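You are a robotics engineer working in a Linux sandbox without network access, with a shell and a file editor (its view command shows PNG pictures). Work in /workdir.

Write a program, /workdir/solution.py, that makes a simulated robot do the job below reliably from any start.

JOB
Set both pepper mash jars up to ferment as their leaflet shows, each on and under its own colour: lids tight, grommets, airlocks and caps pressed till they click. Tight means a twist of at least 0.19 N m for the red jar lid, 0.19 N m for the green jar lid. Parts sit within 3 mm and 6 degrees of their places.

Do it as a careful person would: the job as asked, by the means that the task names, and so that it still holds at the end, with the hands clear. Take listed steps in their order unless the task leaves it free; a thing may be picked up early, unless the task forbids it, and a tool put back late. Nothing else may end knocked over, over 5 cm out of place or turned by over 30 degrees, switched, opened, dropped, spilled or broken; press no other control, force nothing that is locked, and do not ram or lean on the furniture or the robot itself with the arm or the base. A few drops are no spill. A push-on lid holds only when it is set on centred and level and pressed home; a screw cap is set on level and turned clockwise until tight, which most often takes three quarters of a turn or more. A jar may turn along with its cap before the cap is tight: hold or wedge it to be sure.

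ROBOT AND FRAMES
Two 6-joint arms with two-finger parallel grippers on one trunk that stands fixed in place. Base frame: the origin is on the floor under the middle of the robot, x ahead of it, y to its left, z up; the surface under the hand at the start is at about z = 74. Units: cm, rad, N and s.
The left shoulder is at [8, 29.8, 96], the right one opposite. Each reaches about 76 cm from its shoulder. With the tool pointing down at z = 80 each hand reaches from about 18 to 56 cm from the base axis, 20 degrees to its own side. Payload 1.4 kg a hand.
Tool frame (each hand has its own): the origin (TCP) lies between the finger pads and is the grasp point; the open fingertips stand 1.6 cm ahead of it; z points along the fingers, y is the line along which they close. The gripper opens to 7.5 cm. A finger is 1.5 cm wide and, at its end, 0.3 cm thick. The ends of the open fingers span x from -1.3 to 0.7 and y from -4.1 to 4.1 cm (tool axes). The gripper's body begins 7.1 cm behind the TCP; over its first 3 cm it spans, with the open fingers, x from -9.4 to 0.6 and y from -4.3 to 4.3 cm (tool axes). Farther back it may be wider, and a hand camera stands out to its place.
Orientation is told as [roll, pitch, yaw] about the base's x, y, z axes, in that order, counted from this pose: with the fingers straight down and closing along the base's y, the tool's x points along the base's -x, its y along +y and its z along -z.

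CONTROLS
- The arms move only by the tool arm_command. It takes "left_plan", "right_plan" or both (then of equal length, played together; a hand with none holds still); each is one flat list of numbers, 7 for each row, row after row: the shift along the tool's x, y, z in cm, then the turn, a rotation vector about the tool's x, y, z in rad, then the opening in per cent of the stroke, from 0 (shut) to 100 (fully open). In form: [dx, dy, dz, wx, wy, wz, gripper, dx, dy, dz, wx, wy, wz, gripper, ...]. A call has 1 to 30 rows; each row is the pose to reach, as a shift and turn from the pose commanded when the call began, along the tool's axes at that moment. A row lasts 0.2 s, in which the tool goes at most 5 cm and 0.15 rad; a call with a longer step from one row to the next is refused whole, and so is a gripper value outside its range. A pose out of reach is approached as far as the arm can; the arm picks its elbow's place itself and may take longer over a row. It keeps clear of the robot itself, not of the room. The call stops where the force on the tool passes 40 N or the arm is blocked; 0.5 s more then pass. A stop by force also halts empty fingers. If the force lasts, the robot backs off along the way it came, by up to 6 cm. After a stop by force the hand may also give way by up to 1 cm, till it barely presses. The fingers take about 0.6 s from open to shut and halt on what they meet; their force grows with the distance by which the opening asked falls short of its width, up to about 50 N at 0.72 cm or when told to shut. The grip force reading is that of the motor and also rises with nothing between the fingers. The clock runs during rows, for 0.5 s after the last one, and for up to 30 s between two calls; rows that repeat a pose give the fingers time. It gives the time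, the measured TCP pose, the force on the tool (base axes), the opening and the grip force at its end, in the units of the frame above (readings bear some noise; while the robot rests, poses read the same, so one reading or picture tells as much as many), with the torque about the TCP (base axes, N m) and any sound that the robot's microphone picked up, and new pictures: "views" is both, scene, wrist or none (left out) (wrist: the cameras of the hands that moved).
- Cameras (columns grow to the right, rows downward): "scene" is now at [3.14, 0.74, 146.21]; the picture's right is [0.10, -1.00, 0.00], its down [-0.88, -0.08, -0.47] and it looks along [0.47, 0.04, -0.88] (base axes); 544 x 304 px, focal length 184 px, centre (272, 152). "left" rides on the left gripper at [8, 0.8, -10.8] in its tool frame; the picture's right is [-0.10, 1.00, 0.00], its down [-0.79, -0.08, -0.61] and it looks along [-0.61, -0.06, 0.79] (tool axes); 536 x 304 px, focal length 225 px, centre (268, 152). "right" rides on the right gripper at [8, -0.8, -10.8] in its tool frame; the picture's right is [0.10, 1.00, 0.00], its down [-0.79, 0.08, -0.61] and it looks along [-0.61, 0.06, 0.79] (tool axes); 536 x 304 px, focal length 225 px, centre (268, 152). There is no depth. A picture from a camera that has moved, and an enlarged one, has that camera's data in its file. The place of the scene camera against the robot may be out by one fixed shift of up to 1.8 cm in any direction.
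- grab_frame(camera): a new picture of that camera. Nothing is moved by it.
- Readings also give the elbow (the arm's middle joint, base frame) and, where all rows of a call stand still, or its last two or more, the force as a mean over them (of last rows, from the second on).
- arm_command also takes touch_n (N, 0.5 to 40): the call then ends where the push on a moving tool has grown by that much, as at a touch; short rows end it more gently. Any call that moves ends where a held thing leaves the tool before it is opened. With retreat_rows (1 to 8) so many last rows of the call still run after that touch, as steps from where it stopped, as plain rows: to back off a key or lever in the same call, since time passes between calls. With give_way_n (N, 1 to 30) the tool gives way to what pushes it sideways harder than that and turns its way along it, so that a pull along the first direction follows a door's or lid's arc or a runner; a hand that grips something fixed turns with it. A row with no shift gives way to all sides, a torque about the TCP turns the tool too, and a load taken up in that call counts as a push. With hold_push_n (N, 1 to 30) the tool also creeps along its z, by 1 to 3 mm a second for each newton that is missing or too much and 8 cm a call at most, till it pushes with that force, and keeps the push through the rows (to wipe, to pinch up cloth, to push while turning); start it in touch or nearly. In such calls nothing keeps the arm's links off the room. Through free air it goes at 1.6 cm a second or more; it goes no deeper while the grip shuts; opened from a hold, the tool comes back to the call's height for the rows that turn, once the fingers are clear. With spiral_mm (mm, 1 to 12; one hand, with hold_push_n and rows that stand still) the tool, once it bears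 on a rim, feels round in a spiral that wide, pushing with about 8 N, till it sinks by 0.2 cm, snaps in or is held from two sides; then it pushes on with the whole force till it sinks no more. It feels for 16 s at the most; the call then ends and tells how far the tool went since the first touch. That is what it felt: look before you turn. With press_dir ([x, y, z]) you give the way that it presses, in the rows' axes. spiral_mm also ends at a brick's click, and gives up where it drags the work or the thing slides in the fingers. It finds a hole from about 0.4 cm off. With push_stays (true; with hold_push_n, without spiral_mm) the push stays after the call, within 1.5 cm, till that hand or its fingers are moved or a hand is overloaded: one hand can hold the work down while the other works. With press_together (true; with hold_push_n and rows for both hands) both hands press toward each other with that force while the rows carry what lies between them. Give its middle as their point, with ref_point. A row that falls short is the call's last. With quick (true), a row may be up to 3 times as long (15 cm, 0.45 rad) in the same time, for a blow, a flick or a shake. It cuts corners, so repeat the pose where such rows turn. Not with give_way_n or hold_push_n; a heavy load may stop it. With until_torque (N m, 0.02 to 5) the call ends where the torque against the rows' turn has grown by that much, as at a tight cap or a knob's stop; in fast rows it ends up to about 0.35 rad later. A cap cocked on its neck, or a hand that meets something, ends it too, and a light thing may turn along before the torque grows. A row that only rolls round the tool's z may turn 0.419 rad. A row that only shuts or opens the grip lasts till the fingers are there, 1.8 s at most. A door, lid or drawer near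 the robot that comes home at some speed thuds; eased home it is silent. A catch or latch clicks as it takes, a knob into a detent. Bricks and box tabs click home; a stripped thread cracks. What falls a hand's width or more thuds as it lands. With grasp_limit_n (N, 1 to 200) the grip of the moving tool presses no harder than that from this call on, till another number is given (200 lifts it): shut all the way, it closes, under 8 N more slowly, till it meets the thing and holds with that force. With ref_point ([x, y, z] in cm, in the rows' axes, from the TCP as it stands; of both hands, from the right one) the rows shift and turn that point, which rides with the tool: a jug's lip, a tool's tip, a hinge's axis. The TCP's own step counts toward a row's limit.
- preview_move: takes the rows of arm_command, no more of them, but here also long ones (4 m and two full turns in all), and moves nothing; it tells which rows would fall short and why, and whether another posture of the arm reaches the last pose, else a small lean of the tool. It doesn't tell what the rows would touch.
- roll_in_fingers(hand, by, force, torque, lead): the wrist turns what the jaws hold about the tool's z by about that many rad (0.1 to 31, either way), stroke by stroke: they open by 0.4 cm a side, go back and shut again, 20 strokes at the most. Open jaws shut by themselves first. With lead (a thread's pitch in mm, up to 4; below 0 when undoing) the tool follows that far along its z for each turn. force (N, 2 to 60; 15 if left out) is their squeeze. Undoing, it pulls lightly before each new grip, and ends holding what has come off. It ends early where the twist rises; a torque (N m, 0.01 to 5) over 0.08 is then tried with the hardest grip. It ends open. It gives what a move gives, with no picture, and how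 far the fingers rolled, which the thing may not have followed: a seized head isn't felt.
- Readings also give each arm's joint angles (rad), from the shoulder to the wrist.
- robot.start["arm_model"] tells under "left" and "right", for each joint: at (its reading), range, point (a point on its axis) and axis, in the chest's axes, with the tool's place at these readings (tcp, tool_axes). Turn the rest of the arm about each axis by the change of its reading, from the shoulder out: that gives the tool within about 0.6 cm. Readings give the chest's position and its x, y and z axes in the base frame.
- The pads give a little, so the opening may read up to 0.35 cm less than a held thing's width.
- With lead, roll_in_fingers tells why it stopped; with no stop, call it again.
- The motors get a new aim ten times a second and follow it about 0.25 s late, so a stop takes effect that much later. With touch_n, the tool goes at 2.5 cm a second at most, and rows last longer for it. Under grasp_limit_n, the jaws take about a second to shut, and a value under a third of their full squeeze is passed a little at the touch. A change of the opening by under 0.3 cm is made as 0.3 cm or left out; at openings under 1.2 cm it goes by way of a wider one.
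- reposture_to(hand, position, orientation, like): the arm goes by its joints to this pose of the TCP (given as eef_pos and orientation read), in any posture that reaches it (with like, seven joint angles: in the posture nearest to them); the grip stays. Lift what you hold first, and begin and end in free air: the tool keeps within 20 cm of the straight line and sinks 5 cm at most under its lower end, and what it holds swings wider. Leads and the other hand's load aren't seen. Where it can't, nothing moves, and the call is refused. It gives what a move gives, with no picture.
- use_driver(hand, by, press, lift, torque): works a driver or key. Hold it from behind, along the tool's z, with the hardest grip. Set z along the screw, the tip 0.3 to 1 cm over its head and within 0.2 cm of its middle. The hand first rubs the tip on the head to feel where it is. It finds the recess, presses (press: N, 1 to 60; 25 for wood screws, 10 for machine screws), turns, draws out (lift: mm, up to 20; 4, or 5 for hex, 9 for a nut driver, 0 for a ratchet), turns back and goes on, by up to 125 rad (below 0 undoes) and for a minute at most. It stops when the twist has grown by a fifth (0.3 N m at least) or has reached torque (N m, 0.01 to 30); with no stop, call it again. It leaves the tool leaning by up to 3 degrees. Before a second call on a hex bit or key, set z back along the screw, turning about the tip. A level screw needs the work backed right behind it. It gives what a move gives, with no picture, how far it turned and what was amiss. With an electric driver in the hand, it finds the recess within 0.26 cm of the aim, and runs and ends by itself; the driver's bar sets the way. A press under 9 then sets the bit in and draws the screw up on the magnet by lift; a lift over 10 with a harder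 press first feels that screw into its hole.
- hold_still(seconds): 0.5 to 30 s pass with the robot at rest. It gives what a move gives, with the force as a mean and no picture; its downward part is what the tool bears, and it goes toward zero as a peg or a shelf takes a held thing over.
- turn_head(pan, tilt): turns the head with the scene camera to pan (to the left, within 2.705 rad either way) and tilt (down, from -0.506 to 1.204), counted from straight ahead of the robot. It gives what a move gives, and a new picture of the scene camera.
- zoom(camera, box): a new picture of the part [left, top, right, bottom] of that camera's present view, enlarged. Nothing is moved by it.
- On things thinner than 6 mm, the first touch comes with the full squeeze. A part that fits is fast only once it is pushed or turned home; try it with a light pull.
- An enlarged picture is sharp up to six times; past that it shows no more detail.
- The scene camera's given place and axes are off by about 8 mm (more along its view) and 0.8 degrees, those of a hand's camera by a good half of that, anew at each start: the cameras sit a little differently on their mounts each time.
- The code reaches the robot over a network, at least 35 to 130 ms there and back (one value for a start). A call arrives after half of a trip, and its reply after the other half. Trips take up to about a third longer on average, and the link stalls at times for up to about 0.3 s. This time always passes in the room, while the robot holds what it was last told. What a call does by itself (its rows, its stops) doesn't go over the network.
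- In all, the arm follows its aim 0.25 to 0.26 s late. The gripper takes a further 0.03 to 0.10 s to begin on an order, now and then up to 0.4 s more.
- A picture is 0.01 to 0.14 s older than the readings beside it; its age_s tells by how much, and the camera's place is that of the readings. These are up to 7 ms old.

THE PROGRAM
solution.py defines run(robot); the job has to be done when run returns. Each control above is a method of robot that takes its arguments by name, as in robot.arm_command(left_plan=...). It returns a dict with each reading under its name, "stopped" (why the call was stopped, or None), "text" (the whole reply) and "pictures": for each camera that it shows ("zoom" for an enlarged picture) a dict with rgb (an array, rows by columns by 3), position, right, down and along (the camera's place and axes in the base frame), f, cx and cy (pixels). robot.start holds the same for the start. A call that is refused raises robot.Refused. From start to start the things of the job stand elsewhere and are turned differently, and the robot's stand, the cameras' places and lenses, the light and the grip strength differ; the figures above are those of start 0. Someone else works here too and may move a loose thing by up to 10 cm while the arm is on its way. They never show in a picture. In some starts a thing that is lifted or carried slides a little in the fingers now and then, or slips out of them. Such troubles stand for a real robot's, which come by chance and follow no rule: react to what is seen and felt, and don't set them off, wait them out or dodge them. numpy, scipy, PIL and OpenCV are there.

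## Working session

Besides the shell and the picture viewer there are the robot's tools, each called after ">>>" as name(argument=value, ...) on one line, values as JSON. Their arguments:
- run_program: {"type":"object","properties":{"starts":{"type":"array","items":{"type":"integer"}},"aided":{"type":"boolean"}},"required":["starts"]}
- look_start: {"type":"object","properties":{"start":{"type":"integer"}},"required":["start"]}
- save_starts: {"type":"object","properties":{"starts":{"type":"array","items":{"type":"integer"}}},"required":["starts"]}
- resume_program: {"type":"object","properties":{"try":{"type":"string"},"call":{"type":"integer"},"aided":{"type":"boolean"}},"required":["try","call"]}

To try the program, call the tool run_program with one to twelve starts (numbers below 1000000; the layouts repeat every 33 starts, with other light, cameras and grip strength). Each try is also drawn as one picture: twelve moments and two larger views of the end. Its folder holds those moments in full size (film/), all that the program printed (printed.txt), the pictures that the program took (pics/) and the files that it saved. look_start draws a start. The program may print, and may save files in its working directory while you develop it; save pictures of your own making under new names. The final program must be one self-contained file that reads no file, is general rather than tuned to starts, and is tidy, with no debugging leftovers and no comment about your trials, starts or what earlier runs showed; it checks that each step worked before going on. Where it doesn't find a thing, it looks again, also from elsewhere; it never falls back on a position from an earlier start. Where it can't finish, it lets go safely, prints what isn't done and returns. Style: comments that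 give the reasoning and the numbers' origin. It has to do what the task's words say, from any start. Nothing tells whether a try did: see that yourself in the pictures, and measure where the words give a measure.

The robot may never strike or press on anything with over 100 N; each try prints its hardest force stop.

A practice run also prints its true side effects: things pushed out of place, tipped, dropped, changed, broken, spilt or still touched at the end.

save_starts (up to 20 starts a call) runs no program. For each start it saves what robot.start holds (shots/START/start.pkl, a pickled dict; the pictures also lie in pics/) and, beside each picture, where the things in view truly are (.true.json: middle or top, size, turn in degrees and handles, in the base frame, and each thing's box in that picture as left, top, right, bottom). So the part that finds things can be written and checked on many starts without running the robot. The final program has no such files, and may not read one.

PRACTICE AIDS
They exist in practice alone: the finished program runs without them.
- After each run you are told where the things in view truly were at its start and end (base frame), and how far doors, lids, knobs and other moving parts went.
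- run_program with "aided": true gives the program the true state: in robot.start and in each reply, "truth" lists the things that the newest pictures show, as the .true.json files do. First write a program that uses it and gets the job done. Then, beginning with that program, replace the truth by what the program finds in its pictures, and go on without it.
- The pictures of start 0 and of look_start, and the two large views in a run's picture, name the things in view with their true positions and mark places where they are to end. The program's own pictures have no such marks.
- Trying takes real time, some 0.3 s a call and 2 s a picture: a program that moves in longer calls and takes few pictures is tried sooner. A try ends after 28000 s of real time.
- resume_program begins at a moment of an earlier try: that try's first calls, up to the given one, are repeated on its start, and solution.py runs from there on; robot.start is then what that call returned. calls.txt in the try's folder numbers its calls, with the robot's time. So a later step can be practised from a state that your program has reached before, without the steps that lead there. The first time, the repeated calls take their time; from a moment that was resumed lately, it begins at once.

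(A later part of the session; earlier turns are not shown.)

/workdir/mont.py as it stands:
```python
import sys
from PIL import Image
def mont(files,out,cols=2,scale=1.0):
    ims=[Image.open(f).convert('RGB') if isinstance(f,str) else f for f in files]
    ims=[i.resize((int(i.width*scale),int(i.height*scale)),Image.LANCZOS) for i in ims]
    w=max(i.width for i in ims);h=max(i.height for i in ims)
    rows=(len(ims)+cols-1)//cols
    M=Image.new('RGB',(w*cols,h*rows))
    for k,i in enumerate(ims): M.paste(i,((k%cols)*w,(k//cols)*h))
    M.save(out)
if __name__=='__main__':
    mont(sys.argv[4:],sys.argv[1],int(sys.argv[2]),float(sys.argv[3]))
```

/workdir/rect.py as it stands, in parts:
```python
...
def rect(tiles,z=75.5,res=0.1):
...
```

```bash
cd /workdir && cat tmp/head.py tmp/shapes_p.py tmp/simple.py tmp/devtools.py tmp/calib_prog.py
```

```text
import numpy as np, cv2, pickle, time
from scipy.spatial.transform import Rotation
P0=dict(sL=11.5,sW=5.6,sT=0.8,pX=5.9,pY=1.0,pO=3.8,pI=3.1,pZ=3.2,
 lidR=2.75,lidZ=1.8,lidH=0.82,lidB=2.76,
 grR=1.2,grZ=1.6,grN=0.6,grH=0.5,grP=0.7,
 capR=2.0,capT=1.88,capZ=1.55,capS=1.43,
 beR=1.1,beT=0.95,beZ=2.95,beS=2.8,
 wR=1.9,wT=1.75,wZ=0.9,wS=0.75,kR=0.7,kT=0.6,kZ=2.3,
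 rO=2.8,rT=0.4,rB=1.25,rH=0.52,rZ=2.4,
 jR=2.35,jI=2.15,jZ=9.2,jN=7.2,jB=2.8,jS=6.5,
 aR=1.7,aZ0=2.3,aZ1=6.7,asR=0.42,asZ=1.7)
def make(p):
    globals().update(p)
    S={}
    S['stand']=Shape(lines=oblong(0,0,sL,sW,sT,0.3)+[e for x in (-pX,pX) for h in (pO,pI) for e in oblong(x,pY,h,h,pZ,0.2)],
        boxes=[block(0,0,sL,sW,0,sT)]+[block(x,pY,pO,pO,0,pZ) for x in (-pX,pX)])
    S['rack']=Shape(lines=oblong(0,0,rO,rO,rT,.2)+oblong(0,0,rB,rB,rZ,.1)+oblong(0,0,rH,rH,rZ,.05),boxes=[block(0,0,rO,rO,0,rT),block(0,0,rB,rB,0,rZ)])
    S['lid']=Shape(rings=[(lidR,lidZ),(lidH,lidZ),(lidB,0)],barrels=[(lidB,0,lidZ)])
    S['grommet']=Shape(rings=[(grR,grZ),(grH,grZ),(grR,grN),(grP,0)],barrels=[(grR,grN,grZ),(grP,0,grN)])
    S['cap']=Shape(rings=[(capT,capZ),(capR,0)],barrels=[(capR,0,capS)],drums=[(capR,0,capS),(capT,0,capZ)])
    S['bell']=Shape(rings=[(beT,beZ),(beR,beS),(beR,0)],barrels=[(beR,0,beS)],drums=[(beR,0,beS),(beT,0,beZ)])
    S['weight']=Shape(rings=[(wR,0),(wR,wS),(kT,kZ)],barrels=[(wR,0,wS),(kR,wZ,kZ-0.1)],drums=[(wR,0,wS),(kR,0,kZ)])
    S['jar']=Shape(rings=[(jR,jZ),(jI,jZ)],barrels=[(jR,jN,jZ)],boxes=[block(0,0,jB,jB,0,jS)],clear=True)
    S['airlock']=Shape(rings=[(aR,aZ0),(aR,aZ1),(asR,0)],barrels=[(aR,aZ0,aZ1),(asR,0,asZ)])
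    return S
SHAPES=make(P0)
LOG=[]
def keep(tag,r,**k):
    LOG.append((tag,{a:v for a,v in r.items() if a!='arm_model'},k))
def read_pose(r,h):
    return frame(Rotation.from_euler('xyz',r[h+'_orientation']).as_matrix()@TOOL_DOWN,r[h+'_eef_pos'])
def TP(p,yaw=0,tilt=0): return tool_pose(p,np.radians(yaw),np.radians(tilt))
class Arm0:
    def __init__(s,robot,h):
        s.robot=robot;s.h=h;s.side=SIDE[h];s.r=robot.start;s.cmd=read_pose(s.r,h);s.grip=100
    def send(s,P,tag='m',**kw):
        D=inverse(s.cmd)@P
        rows=np.c_[D[:,:3,3],rotvec(D[:,:3,:3]),np.full(len(D),s.grip)]
        s.r=s.robot.arm_command(**{s.h+'_plan':rows.ravel().tolist()},**kw)
        s.cmd=P[-1].copy()
        keep(tag,s.r,h=s.h,cmd=s.cmd.copy())
        if s.r['stopped']:
            print('STOP',s.r['stopped']);s.cmd=read_pose(s.r,s.h)
        return s.r
    def move(s,G,step=4.5,hold=0,n=None,**kw):
        q,m=solve(G,s.side)
        assert m>0.02,(m,q,G)
        D=inverse(s.cmd)@G
        n=n or max(1,int(np.ceil(max(np.linalg.norm(D[:3,3])/step,np.linalg.norm(rotvec(D[:3,:3]))/0.14))))
        P=between(s.cmd,G,np.r_[np.arange(1,n+1)/n,np.ones(hold)])
        assert solve(P,s.side)[1].min()>0
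        return s.send(P,**kw)
def zoom_at(robot,cam,pic,p,mag):
    d=np.array(p)-pic['position'];z=d@pic['along']
    u=pic['cx']+pic['f']*(d@pic['right'])/z;v=pic['cy']+pic['f']*(d@pic['down'])/z
    H,W=pic['rgb'].shape[:2];w=W/mag/2;h=H/mag/2
    u=np.clip(u,w,W-w);v=np.clip(v,h,H-h)
    return robot.zoom(camera=cam,box=[int(u-w),int(v-h),int(u+w),int(v+h)])
from PIL import Image,ImageDraw
from mont import mont
KIND={'jar stand':'stand','airlock rack':'rack','jar lid':'lid','grommet':'grommet','airlock cap':'cap','airlock bell':'bell','glass weight':'weight','mash jar':'jar','airlock':'airlock'}
def true_things(ts):
    out=[]
    for t in ts:
        n=t['name'];col=None
        if 'leaflet' in n: continue
        for c in ('red','green','white'):
            if n.startswith(c+' '): n=n[len(c)+1:];col=c if c!='white' else None
        th=Thing(KIND[n],col)
        R=turn(2,np.radians(t['yaw']))
        if t['tilt']>45: 
            R=R@turn(1,-np.pi/2);th.pose=frame(R,np.array(t['centre'])-R@th.shape.middle)
        else: th.pose=frame(R,[t['centre'][0],t['centre'][1],t['foot_top_z'][0]])
        out.append(th)
    return out
def draw(view,things,scale=2,gam=0.6,others=None):
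    im=Image.fromarray((255*(view.rgb/255.)**gam).astype(np.uint8)).resize((view.width*scale,view.height*scale),Image.BICUBIC);d=ImageDraw.Draw(im)
    for t in things:
        if t.pose is None: continue
        l,_=visible_edges(view,t,things if others is None else others,6)
        for u in (view.project(carry(t.pose,l))+0.5)*scale: d.ellipse([u[0]-1,u[1]-1,u[0]+.5,u[1]+.5],fill='yellow')
    for c in view.cover: d.polygon([tuple(u) for u in (c+.5)*scale],outline='cyan')
    return im
def hand_hulls(gap):
    H=[]
    for s in (-1,1):
        pts=[(0.7,1.3,.35),(-.4,1.3,.35),(0.7,-1,.9),(-2.8,-1,.9),(0.7,-4.3,2.5),(0.7,-6.5,2.9),(-6.5,-4,2.5),(-6.5,-6.5,2.9)]
        H.append(np.array([(x,s*(gap/2+y),z) for x,z,t in pts for y in (0,t)]))
    H.append(np.array([(x,y,z) for x in (.8,-10) for y in (-max(4.5,gap/2+2.9),max(4.5,gap/2+2.9)) for z in (-5.2,-8)]))
    return H
def cover(view,M,gap):
    view.cover=[cv2.convexHull(view.project(carry(M,h)).astype(np.float32))[:,0] for h in hand_hulls(gap)]
def locate(r,h,zoom=None,sig=.04):
    v=View(r['pictures'][h]);M=read_pose(r,h);cover(v,M,r[h+'_finger_gap']);vs=[v]
    if zoom is not None: z=View(zoom);cover(z,M,r[h+'_finger_gap']);vs.append(z)
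    ths=true_things(r['truth']);eye=(v.told,carry(inverse(v.told),M[:3,3]),spread(1,1,4,4))
    lm=[t for t in ths if t.kind!='jar']
    n=align_roughly(v,lm,ths,3,eye)
    for z in vs: z.pose=v.pose
    m=refine(vs,[(t,t.pose,spread(sig,.01,.05,.4)) for t in lm],ths,[.4,.3,.2,.15,.1,.05],eye=eye)
    return vs,ths,m,n,offset_from(v.pose,v.told,eye[1])
import numpy as np, cv2, pickle, time
from scipy.spatial.transform import Rotation


# ---------------------------------------------------------------------------
# Rigid poses and the arm's kinematics (cm, rad; poses are 4 x 4 matrices)
# ---------------------------------------------------------------------------

SIDE = {"left": 1, "right": -1}
TOOL_DOWN = np.diag([-1.0, 1.0, -1.0])  # the tool's axes at orientation [0, 0, 0]
UP = np.array([0.0, 0.0, 1.0])

# Link lengths and joint ranges, from robot.start["arm_model"]. The third of the
# seven joints that are read is a dummy and is left out everywhere.
YAW_AXIS = np.array([6.0, 30.0, 96.0])
SHOULDER_OUT, UPPER_ARM, FOREARM, ELBOW_STRAIGHT = 2.0, 26.41, 25.22, 0.24
WRIST_LINK, HAND_LENGTH, HAND_CRANK = 7.40, 16.63, 4.40
JOINT_LOW = np.array([-2.58, -1.53, ELBOW_STRAIGHT, -1.536, 0.035, -2.06])
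JOINT_HIGH = np.array([3.01, 2.05, 3.05, 1.536, 3.10, 2.06])


def turn(axis, angle):
    """Rotation matrices about x, y or z (axis 0, 1, 2); angle may be an array."""
    angle = np.asarray(angle, float)
    i, j = (axis + 1) % 3, (axis + 2) % 3
    R = np.zeros(angle.shape + (3, 3))
    R[..., axis, axis] = 1.0
    R[..., i, i] = R[..., j, j] = np.cos(angle)
    R[..., j, i] = np.sin(angle)
    R[..., i, j] = -np.sin(angle)
    return R


def frame(R=np.eye(3), p=(0.0, 0.0, 0.0)):
    R, p = np.asarray(R, float), np.asarray(p, float)
    M = np.zeros(np.broadcast_shapes(R.shape[:-2], p.shape[:-1]) + (4, 4))
    M[..., :3, :3], M[..., :3, 3], M[..., 3, 3] = R, p, 1.0
    return M


def shift(x=0.0, y=0.0, z=0.0):
    return frame(p=(x, y, z))


def inverse(M):
    Rt = np.swapaxes(M[..., :3, :3], -1, -2)
    return frame(Rt, -(Rt @ M[..., :3, 3:])[..., 0])


def carry(M, points):
    """Points given in the frame M, in M's parent frame."""
    return np.asarray(points, float) @ np.swapaxes(M[..., :3, :3], -1, -2) + (
        M[..., None, :3, 3] if M.ndim > 2 else M[:3, 3])


def rotvec(R):
    return Rotation.from_matrix(R).as_rotvec()


def rotmat(vector):
    return Rotation.from_rotvec(vector).as_matrix()


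def unit(v):
    return v / np.maximum(np.linalg.norm(v, axis=-1, keepdims=True), 1e-9)


def wrap(angle, period=2 * np.pi):
    return (angle + period / 2) % period - period / 2


def tool_pose(point, heading=0.0, lean=0.0):
    """The fingers point down and, by lean, towards the heading; they close level."""
    return frame(turn(2, heading) @ turn(1, -np.asarray(lean, float)) @ TOOL_DOWN, point)


def between(A, B, share):
    """Poses on the straight way from A to B."""
    share = np.asarray(share, float)[:, None]
    return frame(A[:3, :3] @ rotmat(share * rotvec(A[:3, :3].T @ B[:3, :3])),
                 A[:3, 3] + share * (B[:3, 3] - A[:3, 3]))


def links(q, side):
    """Frames of upper arm, forearm, wrist link, roll motor and tool at joint angles q."""
    q = np.asarray(q, float)
    yaw = turn(2, -side * q[..., 0])
    upper = yaw @ turn(1, q[..., 1])
    fore = yaw @ turn(1, q[..., 1] + q[..., 2] - ELBOW_STRAIGHT)
    wrist = yaw @ turn(1, q[..., 1] + q[..., 2] + q[..., 3])
    motor = wrist @ turn(0, -side * (q[..., 4] - np.pi / 2))
    tool = motor @ turn(2, -side * q[..., 5])
    p0 = YAW_AXIS * [1, side, 1] + SHOULDER_OUT * yaw[..., 0]
    p1 = p0 + UPPER_ARM * upper[..., 2]
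    p2 = p1 + FOREARM * fore[..., 2]
    p3 = p2 + WRIST_LINK * wrist[..., 2]
    p4 = p3 + HAND_CRANK * tool[..., 0] + HAND_LENGTH * tool[..., 2]
    return [frame(*f) for f in ((upper, p0), (fore, p1), (wrist, p2), (motor, p3), (tool, p4))]


def forward(q, side):
    return links(q, side)[-1]


def solve(M, side):
    """Joint angles (elbow up) for tool poses M, and how far they keep from their limits.

    The margin is in rad; below zero the pose is out of reach.
    """
    R = M[..., :3, :3]
    v = M[..., :3, 3] - HAND_CRANK * R[..., 0] - HAND_LENGTH * R[..., 2] - YAW_AXIS * [1, side, 1]
    azimuth = np.arctan2(v[..., 1], v[..., 0])
    R = turn(2, -azimuth) @ R
    pitch = np.arctan2(R[..., 0, 2], R[..., 2, 2])
    pitch = wrap(pitch - 2.4) + 2.4
    sideways = -np.arcsin(np.clip(R[..., 1, 2], -1, 1))
    roll = np.arctan2(R[..., 1, 0], R[..., 1, 1])
    out = np.hypot(v[..., 0], v[..., 1]) - SHOULDER_OUT - WRIST_LINK * np.sin(pitch)
    rise = v[..., 2] - WRIST_LINK * np.cos(pitch)
    cosine = (out ** 2 + rise ** 2 - UPPER_ARM ** 2 - FOREARM ** 2) / (2 * UPPER_ARM * FOREARM)
    bend = np.arccos(np.clip(cosine, -1, 1))
    shoulder = np.arctan2(out, rise) - np.arctan2(FOREARM * np.sin(bend), UPPER_ARM + FOREARM * np.cos(bend))
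    elbow = bend + ELBOW_STRAIGHT
    q = np.stack([-side * azimuth, shoulder, elbow, pitch - shoulder - elbow,
                  np.pi / 2 - side * sideways, -side * roll], -1)
    margin = np.minimum(q - JOINT_LOW, JOINT_HIGH - q).min(-1)
    return q, np.where(cosine > 1, 1 - cosine, margin)


# ---------------------------------------------------------------------------
# The things of the job. Sizes are in cm, measured in close-up pictures.
# Each thing's own frame has its origin under its middle and z up as it is fitted.
# ---------------------------------------------------------------------------

TABLE_Z = 74.0


class Shape:
    """Edges that show in a picture, and solids that hide edges or block the hand.

    rings: (radius, height); barrels: (radius, from, to), whose outlines are edges;
    lines: (point, point); drums: solid barrels; boxes: solid (low corner, high corner).
    """

    def __init__(self, rings=(), barrels=(), lines=(), drums=None, boxes=(), clear=False):
        self.rings, self.barrels, self.boxes, self.clear = rings, barrels, boxes, clear
        self.drums = barrels if drums is None else drums
        self.lines = np.array(lines, float).reshape(-1, 2, 3)
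        corners = [(s * r, s * r, z) for r, z0, z1 in self.drums for s, z in ((-1, z0), (1, z1))]
        corners += [corner for box in boxes for corner in box]
        self.low, self.high = np.min(corners, 0), np.max(corners, 0)
        self.middle = (self.low + self.high) / 2
        self.size = np.linalg.norm(self.high - self.low) / 2


def oblong(x, y, half_x, half_y, z, trim=0.0):
    """The four edges of a level rectangle, each shortened by trim at both ends."""
    a, b = half_x - trim, half_y - trim
    return ([((x - a, y + s * half_y, z), (x + a, y + s * half_y, z)) for s in (-1, 1)]
            + [((x + s * half_x, y - b, z), (x + s * half_x, y + b, z)) for s in (-1, 1)])


def block(x, y, half_x, half_y, z0, z1):
    return (x - half_x, y - half_y, z0), (x + half_x, y + half_y, z1)
P0=dict(sL=11.5,sW=5.6,sT=0.8,pX=5.9,pY=1.0,pO=3.8,pI=3.1,pZ=3.2,
 lidR=2.75,lidZ=1.8,lidH=0.82,lidB=2.76,
 grR=1.2,grZ=1.6,grN=0.6,grH=0.5,grP=0.7,
 capR=2.0,capT=1.88,capZ=1.55,capS=1.43,
 beR=1.1,beT=0.95,beZ=2.95,beS=2.8,
 wR=1.9,wT=1.75,wZ=0.9,wS=0.75,kR=0.7,kT=0.6,kZ=2.3,
 rO=2.8,rT=0.4,rB=1.25,rH=0.52,rZ=2.4,
 jR=2.35,jI=2.15,jZ=9.2,jN=7.2,jB=2.8,jS=6.5,
 aR=1.7,aZ0=2.3,aZ1=6.7,asR=0.42,asZ=1.7)
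def make(p):
    globals().update(p)
    S={}
    S['stand']=Shape(lines=oblong(0,0,sL,sW,sT,0.3)+[e for x in (-pX,pX) for h in (pO,pI) for e in oblong(x,pY,h,h,pZ,0.2)],
        boxes=[block(0,0,sL,sW,0,sT)]+[block(x,pY,pO,pO,0,pZ) for x in (-pX,pX)])
    S['rack']=Shape(lines=oblong(0,0,rO,rO,rT,.2)+oblong(0,0,rB,rB,rZ,.1)+oblong(0,0,rH,rH,rZ,.05),boxes=[block(0,0,rO,rO,0,rT),block(0,0,rB,rB,0,rZ)])
    S['lid']=Shape(rings=[(lidR,lidZ),(lidH,lidZ),(lidB,0)],barrels=[(lidB,0,lidZ)])
    S['grommet']=Shape(rings=[(grR,grZ),(grH,grZ),(grR,grN),(grP,0)],barrels=[(grR,grN,grZ),(grP,0,grN)])
    S['cap']=Shape(rings=[(capT,capZ),(capR,0)],barrels=[(capR,0,capS)],drums=[(capR,0,capS),(capT,0,capZ)])
    S['bell']=Shape(rings=[(beT,beZ),(beR,beS),(beR,0)],barrels=[(beR,0,beS)],drums=[(beR,0,beS),(beT,0,beZ)])
    S['weight']=Shape(rings=[(wR,0),(wR,wS),(kT,kZ)],barrels=[(wR,0,wS),(kR,wZ,kZ-0.1)],drums=[(wR,0,wS),(kR,0,kZ)])
    S['jar']=Shape(rings=[(jR,jZ),(jI,jZ)],barrels=[(jR,jN,jZ)],boxes=[block(0,0,jB,jB,0,jS)],clear=True)
    S['airlock']=Shape(rings=[(aR,aZ0),(aR,aZ1),(asR,0)],barrels=[(aR,aZ0,aZ1),(asR,0,asZ)])
    return S
SHAPES=make(P0)


# ---------------------------------------------------------------------------
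# Fitting known shapes to pictures by their edges
# ---------------------------------------------------------------------------

class View:
    """A picture with its camera. pose starts as told and is corrected by the fits."""

    def __init__(self, picture):
        self.rgb = picture["rgb"]
        axes = np.c_[picture["right"], picture["down"], picture["along"]]
        self.told = frame(Rotation.from_matrix(axes).as_matrix(), picture["position"])
        self.pose = self.told.copy()
        self.f = float(picture["f"])
        self.centre = np.array([picture["cx"], picture["cy"]]) - 0.5  # pixel middles
        self.height, self.width = self.rgb.shape[:2]
        self.smooth = cv2.GaussianBlur(self.rgb.astype(np.float32), (0, 0), 0.8)
        self.cover = []  # convex outlines of the hand that carries the camera

    def project(self, points):
        local = carry(inverse(self.pose), points)
        return self.centre + self.f * local[..., :2] / np.maximum(local[..., 2:], 0.5)

    def depth(self, points):
        return (np.asarray(points) - self.pose[:3, 3]) @ self.pose[:3, 2]

    def inside(self, pixels, border=2):
        return ((pixels > border) & (pixels < (self.width - 1 - border, self.height - 1 - border))).all(-1)
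< truncated lines 319-449 >
...]
    return found, peak ** 2 / (peak ** 2 + 0.06 ** 2)  # grain alone gives about 0.02


def edge_field(image):
    """Per pixel (cos 2a, sin 2a) of the edge normal a, fading to 0 where there is no edge."""
    dx, dy = (cv2.Sobel(image, cv2.CV_32F, *order, scale=0.25) for order in ((1, 0), (0, 1)))
    xx, yy, diagonal = (contrast(step, image) ** 2 for step in (dx, dy, dx + dy))
    return np.dstack([xx - yy, diagonal - xx - yy]) / (xx + yy + 0.06 ** 2)[..., None]


def window_of(view, middle, half, scale):
    """A square of the picture round a pixel, shrunk by scale, and which of it is inside."""
    grid = middle + scale * np.stack(np.meshgrid(*[np.arange(-half, half + 1)] * 2), -1)
    image = view.smooth if scale < 1.3 else cv2.GaussianBlur(view.smooth, (0, 0), 0.45 * scale)
    return view.sample(grid, image), view.inside(grid, 0)


def search(view, thing, others, reach, poses=None):
    """Slide the thing's outline over the picture, by up to reach cm, for each of the poses.

    Gives the best share of matching edges, its pose and its shift in pixels.
    """
    start = thing.pose
    per_cm = view.f / view.depth(thing.middle)
    middle = view.project(thing.middle)
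    scale = max(1.0, per_cm * thing.shape.size / 45, per_cm / 11)
    slide = int(np.ceil(reach * per_cm / scale))
    templates = []
    for pose in [start] if poses is None else poses:
        thing.pose = pose
        local, tangents = visible_edges(view, thing, others, 2.5 * scale, -reach * per_cm)
        if len(local) >= 10:
            pixels, normals = across(view, carry(pose, local), tangents @ pose[:3, :3].T)
            templates.append((pose, np.rint((pixels - middle) / scale).astype(int), normals))
    thing.pose = start
    best = (0.0, start, np.zeros(2))
    if not templates:
        return best
    half = max(np.abs(cells).max() for _, cells, _ in templates)
    if half > 200:
        return best
    image, seen = window_of(view, middle, half + slide, scale)
    field = cv2.GaussianBlur(edge_field(image) * seen[..., None].astype(np.float32), (0, 0), 0.8)
    far = np.hypot(*np.meshgrid(*[np.arange(-slide, slide + 1)] * 2)) / slide
    for pose, cells, normals in templates:
        stamp = np.zeros((2 * half + 1, 2 * half + 1, 2), np.float32)
        doubled = np.c_[normals[:, 0] ** 2 - normals[:, 1] ** 2, 2 * normals[:, 0] * normals[:, 1]]
        np.add.at(stamp, (cells[:, 1] + half, cells[:, 0] + half), doubled / len(cells))
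        score = cv2.matchTemplate(field, stamp, cv2.TM_CCORR) - 0.05 * far ** 2
        row, column = np.unravel_index(np.argmax(score), score.shape)
        if score[row, column] > best[0]:
            best = (float(score[row, column]), pose, scale * (np.array([column, row]) - slide))
    return best


def nudged(pose, step, pivot):
    """The pose shifted by step[:3] and turned by step[3:] about the pivot (base axes)."""
    R = rotmat(step[3:])
    return frame(R, pivot + step[:3] - R @ pivot) @ pose


def offset_from(pose, prior, pivot):
    """The step of nudged() that leads from the prior to the pose; pivot is in their own frame."""
    return np.r_[carry(pose, pivot) - carry(prior, pivot), rotvec(pose[:3, :3] @ prior[:3, :3].T)]


def pixel_slopes(view, points, normals, pivot):
    """How far edge points move along their normals for a nudge about the pivot."""
    R, local = view.pose[:3, :3], carry(inverse(view.pose), points)
    depth = local[:, 2:]
    pull = view.f / depth * np.c_[normals, -(normals * local[:, :2]).sum(1, keepdims=True) / depth] @ R.T
    return np.c_[pull, np.cross(points - pivot, pull)]


def spread(across_cm, up_cm, tilt_deg, yaw_deg):
    """How far a pose may be off: one standard deviation for each part of a nudge."""
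    return np.r_[across_cm, across_cm, up_cm, np.radians([tilt_deg, tilt_deg, yaw_deg])]


def refine(views, loose, scenery, windows, eye=None):
    """Fit the poses of things, and of the camera, to the edges in pictures from one place.

    loose: (thing, expected pose, spread); eye: (expected pose, pivot in the camera's frame,
    spread), or None if the camera is known. windows: how far to look for each edge in each
    round, in cm at the thing. Gives, for each thing, the share of its edges that were met
    and their number.
    """
    priors = [(eye[0], eye[1], eye[2]) if eye else (views[0].pose, np.zeros(3), np.full(6, 1e-5))]
    priors += [(pose, thing.shape.middle, sigma) for thing, pose, sigma in loose]
    stiffness = np.concatenate([sigma for _, _, sigma in priors]) ** -2.0
    edges, met = {}, {}
    for round_, window in enumerate(windows):
        poses = [views[0].pose] + [thing.pose for thing, _, _ in loose]
        pivots = [carry(pose, prior[1]) for pose, prior in zip(poses, priors)]
        blocks = []
        for k, (thing, _, _) in enumerate(loose, 1):
            met[thing] = (0.0, 0)
            for view in views:
                per_cm = view.f / max(view.depth(thing.middle), 3.0)
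                if round_ % 3 == 0:
                    edges[k, view] = visible_edges(view, thing, scenery, max(4.0, 0.1 * per_cm))
                local, tangents = edges[k, view]
                if len(local) < 6:
                    continue
                points = carry(thing.pose, local)
                pixels, normals = across(view, points, tangents @ thing.pose[:3, :3].T)
                wide = max(window * per_cm, 1.2)
                found, weight = find_edges(view, pixels, normals, wide)
                slopes = np.zeros((len(local), 6 * len(priors)))
                slopes[:, :6] = -pixel_slopes(view, points, normals, pivots[0])
                slopes[:, 6 * k:6 * k + 6] = pixel_slopes(view, points, normals, pivots[k])
                # Neighbouring points err alike, so a thing counts as 40 points at the most.
                noise = max(0.4, 0.25 * wide) * np.sqrt(max(1.0, len(local) / 40))
                blocks.append((slopes, found, weight / noise ** 2, np.full(len(local), 0.5 * wide)))
                if len(local) > met[thing][1]:
                    close = np.abs(found) < max(1.0, 0.04 * per_cm)
                    met[thing] = (float(np.mean(weight * close)), len(local))
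        if not blocks:
            break
        slopes, found, weight, tolerance = (np.concatenate(part) for part in zip(*blocks))
        offsets = np.concatenate([offset_from(pose, prior[0], prior[1]) for pose, prior in zip(poses, priors)])
        step = np.zeros(len(offsets))
        for attempt in range(4):  # reweighting shuts out points that took a wrong edge
            miss = (found - slopes @ step) / (tolerance * (3.0 if attempt == 0 else 1.0))
            weighted = slopes * (weight / (1 + miss ** 2) ** 2)[:, None]
            step = np.linalg.solve(weighted.T @ slopes + np.diag(stiffness), weighted.T @ found - stiffness * offsets)
        for view in views:
            view.pose = nudged(poses[0], step[:6], pivots[0])
        for k, (thing, _, _) in enumerate(loose, 1):
            thing.pose = nudged(thing.pose, step[6 * k:6 * k + 6], pivots[k])
    return met


def align_roughly(view, landmarks, scenery, reach, eye):
    """Move the camera so that most landmarks fall where a search by reach cm finds them."""
    points, pixels, weights = [], [], []
    for thing in landmarks:
        if view.inside(view.project(thing.middle), 0) and view.depth(thing.middle) > 3:
            score, _, slide = search(view, thing, scenery, reach * max(1.0, view.depth(thing.middle) / 25))
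            if score > 0.33:
                points.append(thing.middle)
                pixels.append(view.project(thing.middle) + slide)
                weights.append(score ** 2)
    if not points:
        return 0
    points, pixels = np.repeat(points, 2, 0), np.array(pixels)
    normals = np.tile(np.eye(2), (len(pixels), 1))
    prior, pivot, sigma = eye
    per_cm = view.f / view.depth(points[::2])
    for tolerance in (3.0, 2.0, 1.2, 0.8, 0.5, 0.5):
        miss = pixels - view.project(points[::2])
        agree = 1 / (1 + (np.linalg.norm(miss, axis=1) / per_cm / tolerance) ** 2) ** 2
        slopes = -pixel_slopes(view, points, normals, carry(view.pose, pivot))
        weighted = slopes * np.repeat(weights * agree / (0.2 * per_cm) ** 2, 2)[:, None]
        step = np.linalg.solve(weighted.T @ slopes + np.diag(sigma ** -2.0),
                               weighted.T @ miss.ravel() - offset_from(view.pose, prior, pivot) / sigma ** 2)
        view.pose = nudged(view.pose, step, carry(view.pose, pivot))
    return int((agree > 0.3).sum())
LOG=[]
def keep(tag,r,**k):
    LOG.append((tag,{a:v for a,v in r.items() if a!='arm_model'},k))
def read_pose(r,h):
    return frame(Rotation.from_euler('xyz',r[h+'_orientation']).as_matrix()@TOOL_DOWN,r[h+'_eef_pos'])
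def TP(p,yaw=0,tilt=0): return tool_pose(p,np.radians(yaw),np.radians(tilt))
class Arm0:
    def __init__(s,robot,h):
        s.robot=robot;s.h=h;s.side=SIDE[h];s.r=robot.start;s.cmd=read_pose(s.r,h);s.grip=100
    def send(s,P,tag='m',**kw):
        D=inverse(s.cmd)@P
        rows=np.c_[D[:,:3,3],rotvec(D[:,:3,:3]),np.full(len(D),s.grip)]
        s.r=s.robot.arm_command(**{s.h+'_plan':rows.ravel().tolist()},**kw)
        s.cmd=P[-1].copy()
        keep(tag,s.r,h=s.h,cmd=s.cmd.copy())
        if s.r['stopped']:
            print('STOP',s.r['stopped']);s.cmd=read_pose(s.r,s.h)
        return s.r
    def move(s,G,step=4.5,hold=0,n=None,**kw):
        q,m=solve(G,s.side)
        assert m>0.02,(m,q,G)
        D=inverse(s.cmd)@G
        n=n or max(1,int(np.ceil(max(np.linalg.norm(D[:3,3])/step,np.linalg.norm(rotvec(D[:3,:3]))/0.14))))
        P=between(s.cmd,G,np.r_[np.arange(1,n+1)/n,np.ones(hold)])
        assert solve(P,s.side)[1].min()>0
        return s.send(P,**kw)
def zoom_at(robot,cam,pic,p,mag):
    d=np.array(p)-pic['position'];z=d@pic['along']
    u=pic['cx']+pic['f']*(d@pic['right'])/z;v=pic['cy']+pic['f']*(d@pic['down'])/z
    H,W=pic['rgb'].shape[:2];w=W/mag/2;h=H/mag/2
    u=np.clip(u,w,W-w);v=np.clip(v,h,H-h)
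    return robot.zoom(camera=cam,box=[int(u-w),int(v-h),int(u+w),int(v+h)])
from PIL import Image,ImageDraw
KIND={'jar stand':'stand','airlock rack':'rack','jar lid':'lid','grommet':'grommet','airlock cap':'cap','airlock bell':'bell','glass weight':'weight','mash jar':'jar','airlock':'airlock'}
def true_things(ts):
    out=[]
    for t in ts:
        n=t['name'];col=None
        if 'leaflet' in n: continue
        for c in ('red','green','white'):
            if n.startswith(c+' '): n=n[len(c)+1:];col=c if c!='white' else None
        th=Thing(KIND[n],col)
        R=turn(2,np.radians(t['yaw']))
        if t['tilt']>45: 
            R=R@turn(1,-np.pi/2);th.pose=frame(R,np.array(t['centre'])-R@th.shape.middle)
        else: th.pose=frame(R,[t['centre'][0],t['centre'][1],t['foot_top_z'][0]])
        out.append(th)
    return out
def draw(view,things,scale=2,gam=0.6,others=None):
    im=Image.fromarray((255*(view.rgb/255.)**gam).astype(np.uint8)).resize((view.width*scale,view.height*scale),Image.BICUBIC);d=ImageDraw.Draw(im)
    for t in things:
        if t.pose is None: continue
        l,_=visible_edges(view,t,things if others is None else others,6)
        for u in (view.project(carry(t.pose,l))+0.5)*scale: d.ellipse([u[0]-1,u[1]-1,u[0]+.5,u[1]+.5],fill='yellow')
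    for c in view.cover: d.polygon([tuple(u) for u in (c+.5)*scale],outline='cyan')
    return im
def hand_hulls(gap):
    H=[]
    for s in (-1,1):
        pts=[(0.7,1.3,.35),(-.4,1.3,.35),(0.7,-1,.9),(-2.8,-1,.9),(0.7,-4.3,2.5),(0.7,-6.5,2.9),(-6.5,-4,2.5),(-6.5,-6.5,2.9)]
        H.append(np.array([(x,s*(gap/2+y),z) for x,z,t in pts for y in (0,t)]))
    H.append(np.array([(x,y,z) for x in (.8,-10) for y in (-max(4.5,gap/2+2.9),max(4.5,gap/2+2.9)) for z in (-5.2,-8)]))
    return H
def cover(view,M,gap):
    view.cover=[cv2.convexHull(view.project(carry(M,h)).astype(np.float32))[:,0] for h in hand_hulls(gap)]
def locate(r,h,zoom=None,sig=.04):
    v=View(r['pictures'][h]);M=read_pose(r,h);cover(v,M,r[h+'_finger_gap']);vs=[v]
    if zoom is not None: z=View(zoom);cover(z,M,r[h+'_finger_gap']);vs.append(z)
    ths=true_things(r['truth']);eye=(v.told,carry(inverse(v.told),M[:3,3]),spread(1,1,4,4))
    lm=[t for t in ths if t.kind!='jar']
    n=align_roughly(v,lm,ths,3,eye)
    for z in vs: z.pose=v.pose
    m=refine(vs,[(t,t.pose,spread(sig,.01,.05,.4)) for t in lm],ths,[.4,.3,.2,.15,.1,.05],eye=eye)
    return vs,ths,m,n,offset_from(v.pose,v.told,eye[1])
def tiles(robot):
    r=robot.turn_head(pan=0.13,tilt=0.98);keep('head',r)
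    v=View(r['pictures']['scene'])
    P=v.project(np.array([[x,y,z] for x in (22,84) for y in (-34,56) for z in (74,82)]))
    lo=P.min(0).astype(int);hi=P.max(0).astype(int)
    mag=4;w,h=544//mag,304//mag
    nx=int(np.ceil((hi[0]-lo[0])/w));ny=int(np.ceil((hi[1]-lo[1])/h))
    for j in range(ny):
        for i in range(nx):
            u=int(np.clip((lo[0]+hi[0])//2-nx*w//2+i*w,0,544-w));vv=int(np.clip((lo[1]+hi[1])//2-ny*h//2+j*h,0,304-h))
            keep('tile',robot.zoom(camera='scene',box=[u,vv,u+w,vv+h]))
    return r
def run(robot):
    L=Arm0(robot,'left');R=Arm0(robot,'right')
    keep('start',robot.start)
    park={L:TP([24,31,113],0,38),R:TP([24,-33,113],0,38)}
    for A in (L,R): A.move(park[A])
    r=tiles(robot)
    ths=true_things(robot.start['truth']);rng=np.random.default_rng(int(r['left_eef_pos'][0]*100+ths[0].pose[0,3]*10))
    ymax=max(t.pose[1,3] for t in ths if t.kind=='rack')
    if ymax<0: ymax+=57
    for A in (L,R):
        mine=sorted([t for t in ths if (t.pose[1,3]>ymax-30)==(A is L)],key=lambda t:t.pose[1,3]*A.side)
        A.move(TP([34,20*A.side,96],0,15))
        for t in mine:
            for tries in range(200):
                tilt=rng.choice([0,10,20,35,45]);az=np.degrees(np.arctan2(t.pose[1,3]-30*A.side,t.pose[0,3]-6))+rng.uniform(-60,60)
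                d=max(0,tilt-15)*.25*(t.kind!='jar')+rng.uniform(0,1)+tries*.03
                p=t.middle-d*np.array([np.cos(np.radians(az)),np.sin(np.radians(az)),0]);p[2]=88+(t.kind=='jar')
                G=TP(p,az,tilt);q,m=solve(G,A.side)
                pts=carry(G,[[0,0,0],[8,0,-11],[-9,0,-6],[-4.4,0,-17]])
                if m>.15 and pts[:,1].max()<ymax+1 and pts[:,1].min()>ymax-59 and pts[:,0].max()<ymax*0+62 and solve(between(A.cmd,G,np.linspace(0,1,12)),A.side)[1].min()>.03: break
            else: continue
            r=A.move(G,views='wrist',hold=1,tag='view')
            mag=float(np.clip(120/(225/np.linalg.norm(t.middle-r['pictures'][A.h]['position'])*(t.shape.size+1.3)),1.5,5))
            keep('zoom',zoom_at(robot,A.h,r['pictures'][A.h],t.middle,mag),name=t.name)
        A.move(TP([34,20*A.side,96],0,15),views='wrist',tag='view0')
        for d in ((0,0,3),(0,0,-3),(3,0,0),(-3,0,0),(0,3,0),(0,-3,0)):
            G=TP([34,20*A.side,96],0,15)
            A.move(shift(*d)@G);A.move(G,views='wrist',hold=1,tag='view0')
        A.move(park[A])
    pickle.dump(LOG,open('log.pkl','wb'))
```

View /workdir/start0/pics/000_scene.png

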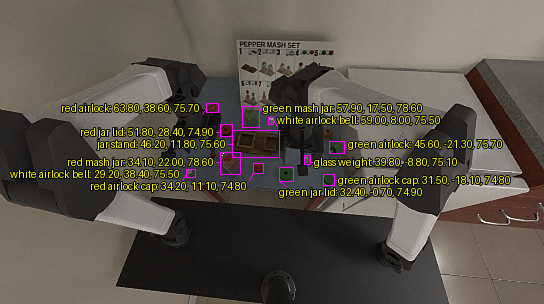

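```bash
cd /workdir && cat mont.py lay.py rect.py && cat > tmp/t3.py <<'E'
from dev import *
L=pickle.load(open('runs/010_start6/log.pkl','rb'))
ims=[]
for tag,r,k in L:
    if tag=='zoom':
        p=list(r['pictures'].values())[0]['rgb']
        ims.append(Image.fromarray((255*(p/255.)**.7).astype(np.uint8)))
        print(k,p.shape)
mont(ims[:16],'tmp/a.png',4) if False else None
import inspect;print(inspect.signature(mont))
E
./py tmp/t3.py
```

```text
import sys
from PIL import Image
def mont(files,out,cols=2,scale=1.0):
    ims=[Image.open(f).convert('RGB') if isinstance(f,str) else f for f in files]
    ims=[i.resize((int(i.width*scale),int(i.height*scale)),Image.LANCZOS) for i in ims]
    w=max(i.width for i in ims);h=max(i.height for i in ims)
    rows=(len(ims)+cols-1)//cols
    M=Image.new('RGB',(w*cols,h*rows))
    for k,i in enumerate(ims): M.paste(i,((k%cols)*w,(k//cols)*h))
    M.save(out)
if __name__=='__main__':
    mont(sys.argv[4:],sys.argv[1],int(sys.argv[2]),float(sys.argv[3]))
import json,pickle,numpy as np
from PIL import Image, ImageDraw
def things(s):
    out=[]
    for c in ('scene','left','right'):
        for t in json.load(open(f'/workdir/shots/{s}/pics/000_{c}.true.json'))['things']:
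            if not any(o['name']==t['name'] and o['centre']==t['centre'] for o in out): out.append(t)
    return out
if __name__=='__main__':
    S=4;W=90*S;H=70*S
    M=Image.new('RGB',(W*5,H*4),'white');d=ImageDraw.Draw(M)
    names=set()
    for s in range(20):
        ox,oy=(s%5)*W,(s//5)*H
        P=lambda x,y:(ox+(55-y)*S,oy+(90-x)*S)
        d.rectangle([ox,oy,ox+W-1,oy+H-1],outline='black');d.text((ox+3,oy+3),str(s),fill='black')
        for t in things(s):
            n=t['name'];names.add((n,tuple(t['size']),t['tilt'],t['centre'][2]))
            col='red' if 'red' in n else 'green' if 'green' in n else 'blue' if 'glass' in n else 'gray' if 'bell' in n else 'brown'
            x,y,_=t['centre'];a=np.radians(t['yaw']);sx,sy,sz=t['size']
            if t['tilt']>45: sx=sz
            if any(k in n for k in('stand','rack','mash')) or t['tilt']>45:
                c,s_=np.cos(a),np.sin(a)
                d.polygon([P(x+c*i*sx/2-s_*j*sy/2,y+s_*i*sx/2+c*j*sy/2) for i,j in((1,1),(1,-1),(-1,-1),(-1,1))],outline=col)
                d.line([P(x,y),P(x+c*sx/2,y+s_*sx/2)],fill=col)
            else:
                p=P(x,y);r=sx/2*S;d.ellipse([p[0]-r,p[1]-r,p[0]+r,p[1]+r],outline=col)
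        for y in (30,-30):
            p=P(6,y)
            for r in (55,65): d.arc([p[0]-r*S,p[1]-r*S,p[0]+r*S,p[1]+r*S],250,290,fill='orange')
    M.save('tmp/a.png')
    for n in sorted(names): print(n)
import pickle,numpy as np,cv2
def proj(c,X):
    d=X-c['position'];z=d@c['along']
    return np.stack([c['cx']+c['f']*(d@c['right'])/z,c['cy']+c['f']*(d@c['down'])/z],-1)
def rect(tiles,z=75.5,res=0.1):
    xs=np.arange(90,20,-res);ys=np.arange(58,-36,-res)
    X=np.stack(list(np.meshgrid(xs,ys,indexing='ij'))+[np.full((len(xs),len(ys)),z)],-1)
    out=np.zeros(X.shape,np.uint8)
    for c in tiles:
        u=proj(c,X).astype(np.float32)-0.5
        ok=(u[...,0]>-1)&(u[...,0]<c['rgb'].shape[1])&(u[...,1]>-1)&(u[...,1]<c['rgb'].shape[0])
        im=cv2.remap(c['rgb'],u[...,0],u[...,1],cv2.INTER_CUBIC,borderMode=cv2.BORDER_REPLICATE)
        out[ok]=im[ok]
    return out
if __name__=='__main__':
    from PIL import Image
    from mont import mont
    ims=[]
    for s in (1,3,4,5):
        log=pickle.load(open(f'runs/005_start{s}/log.pkl','rb'))
        ims.append(Image.fromarray(np.clip(rect([r['pictures']['zoom'] for t,r in log if t=='tile'])*1.6,0,255).astype(np.uint8)))
    mont(ims,'tmp/a.png',2,1)
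{'name': 'stand'} (304, 536, 3)
{'name': 'red cap'} (304, 536, 3)
{'name': 'weight'} (304, 536, 3)
{'name': 'red airlock'} (304, 536, 3)
{'name': 'red lid'} (304, 536, 3)
{'name': 'red grommet'} (304, 536, 3)
{'name': 'bell'} (304, 536, 3)
{'name': 'red jar'} (304, 536, 3)
{'name': 'rack'} (304, 536, 3)
{'name': 'weight'} (304, 536, 3)
{'name': 'green grommet'} (304, 536, 3)
{'name': 'green lid'} (304, 536, 3)
{'name': 'green cap'} (304, 536, 3)
{'name': 'bell'} (304, 536, 3)
{'name': 'green airlock'} (304, 536, 3)
(files, out, cols=2, scale=1.0)
```

```bash
cd /workdir && cat > tmp/t3.py <<'E'
from dev import *
L=pickle.load(open('runs/010_start6/log.pkl','rb'))
ims=[]
for tag,r,k in L:
    if tag=='zoom':
        p=list(r['pictures'].values())[0]['rgb']
        ims.append(Image.fromarray((255*(p/255.)**.7).astype(np.uint8)))
mont(ims[:15],'tmp/a.png',3)
E
./py tmp/t3.py
```

```text
(no output)
```

View /workdir/tmp/a.png

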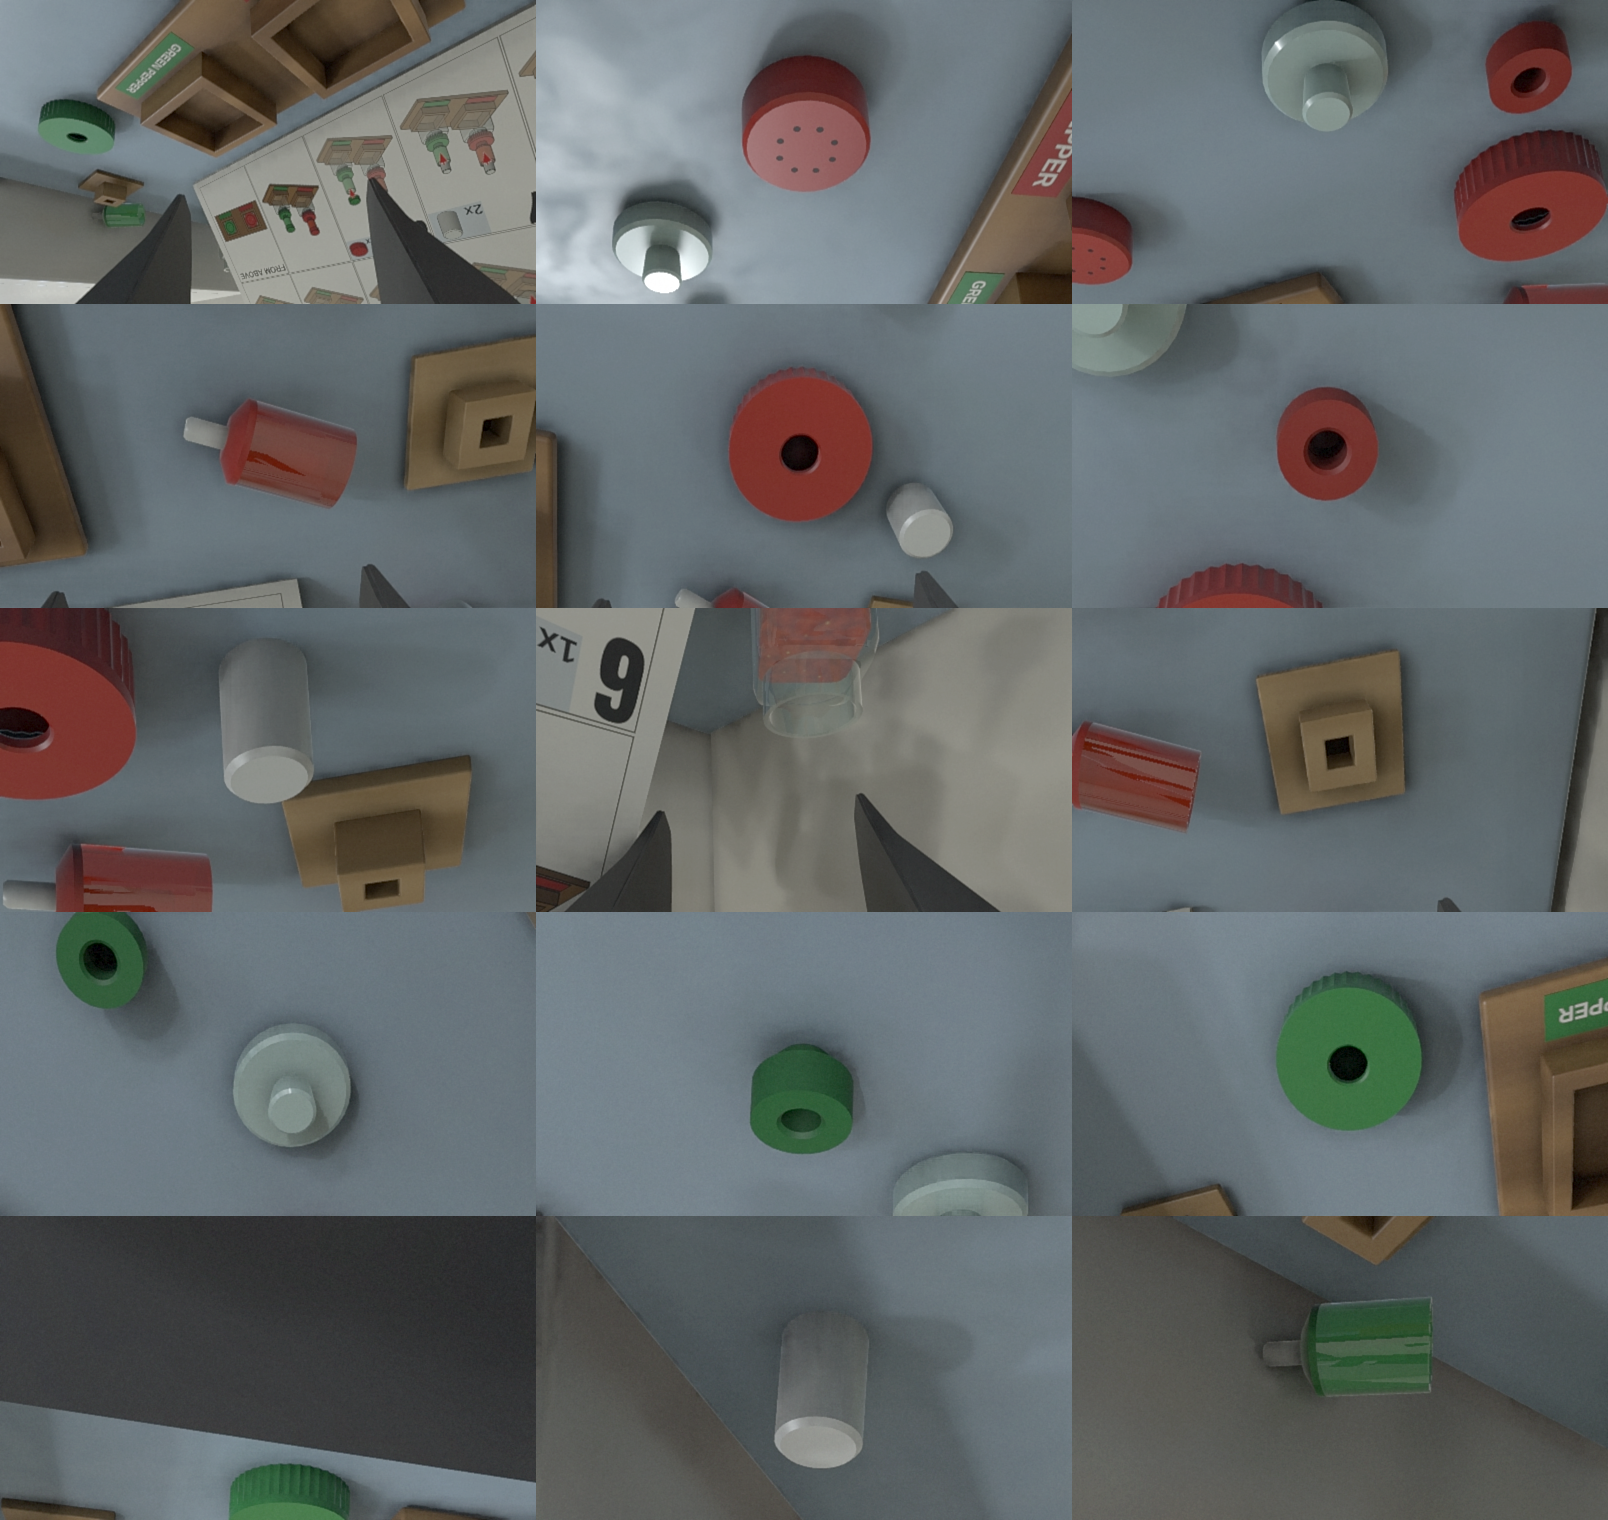

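```bash
cd /workdir && cat > tmp/t3.py <<'E'
from dev import *
from rect import rect
ims=[]
for s in (6,7,8,9):
    L=pickle.load(open(f'runs/010_start{s}/log.pkl','rb'))
    ims.append(Image.fromarray((255*(rect([r['pictures']['zoom'] for t,r,k in L if t=='tile'],res=.12)/255.)**.65).astype(np.uint8)))
    if s==6: print([(t['name'],t['centre'],t['foot_top_z']) for t in L[0][1]['truth'] if 'airlock' in t['name']])
mont(ims,'tmp/a.png',2)
E
./py tmp/t3.py
```

```text
[('white airlock bell', [41.4, 30.9, 75.5], [74.0, 76.9]), ('white airlock bell', [32.7, -25.6, 75.5], [74.0, 76.9]), ('red airlock', [48.4, 24.3, 75.7], [74.0, 77.4]), ('red airlock cap', [33.9, 8.1, 74.8], [74.0, 75.5]), ('green airlock', [52.8, -29.8, 75.7], [74.0, 77.4]), ('green airlock cap', [29.6, -15.4, 74.8], [74.0, 75.5]), ('airlock rack', [49.0, 33.5, 75.2], [74.0, 76.4])]
```

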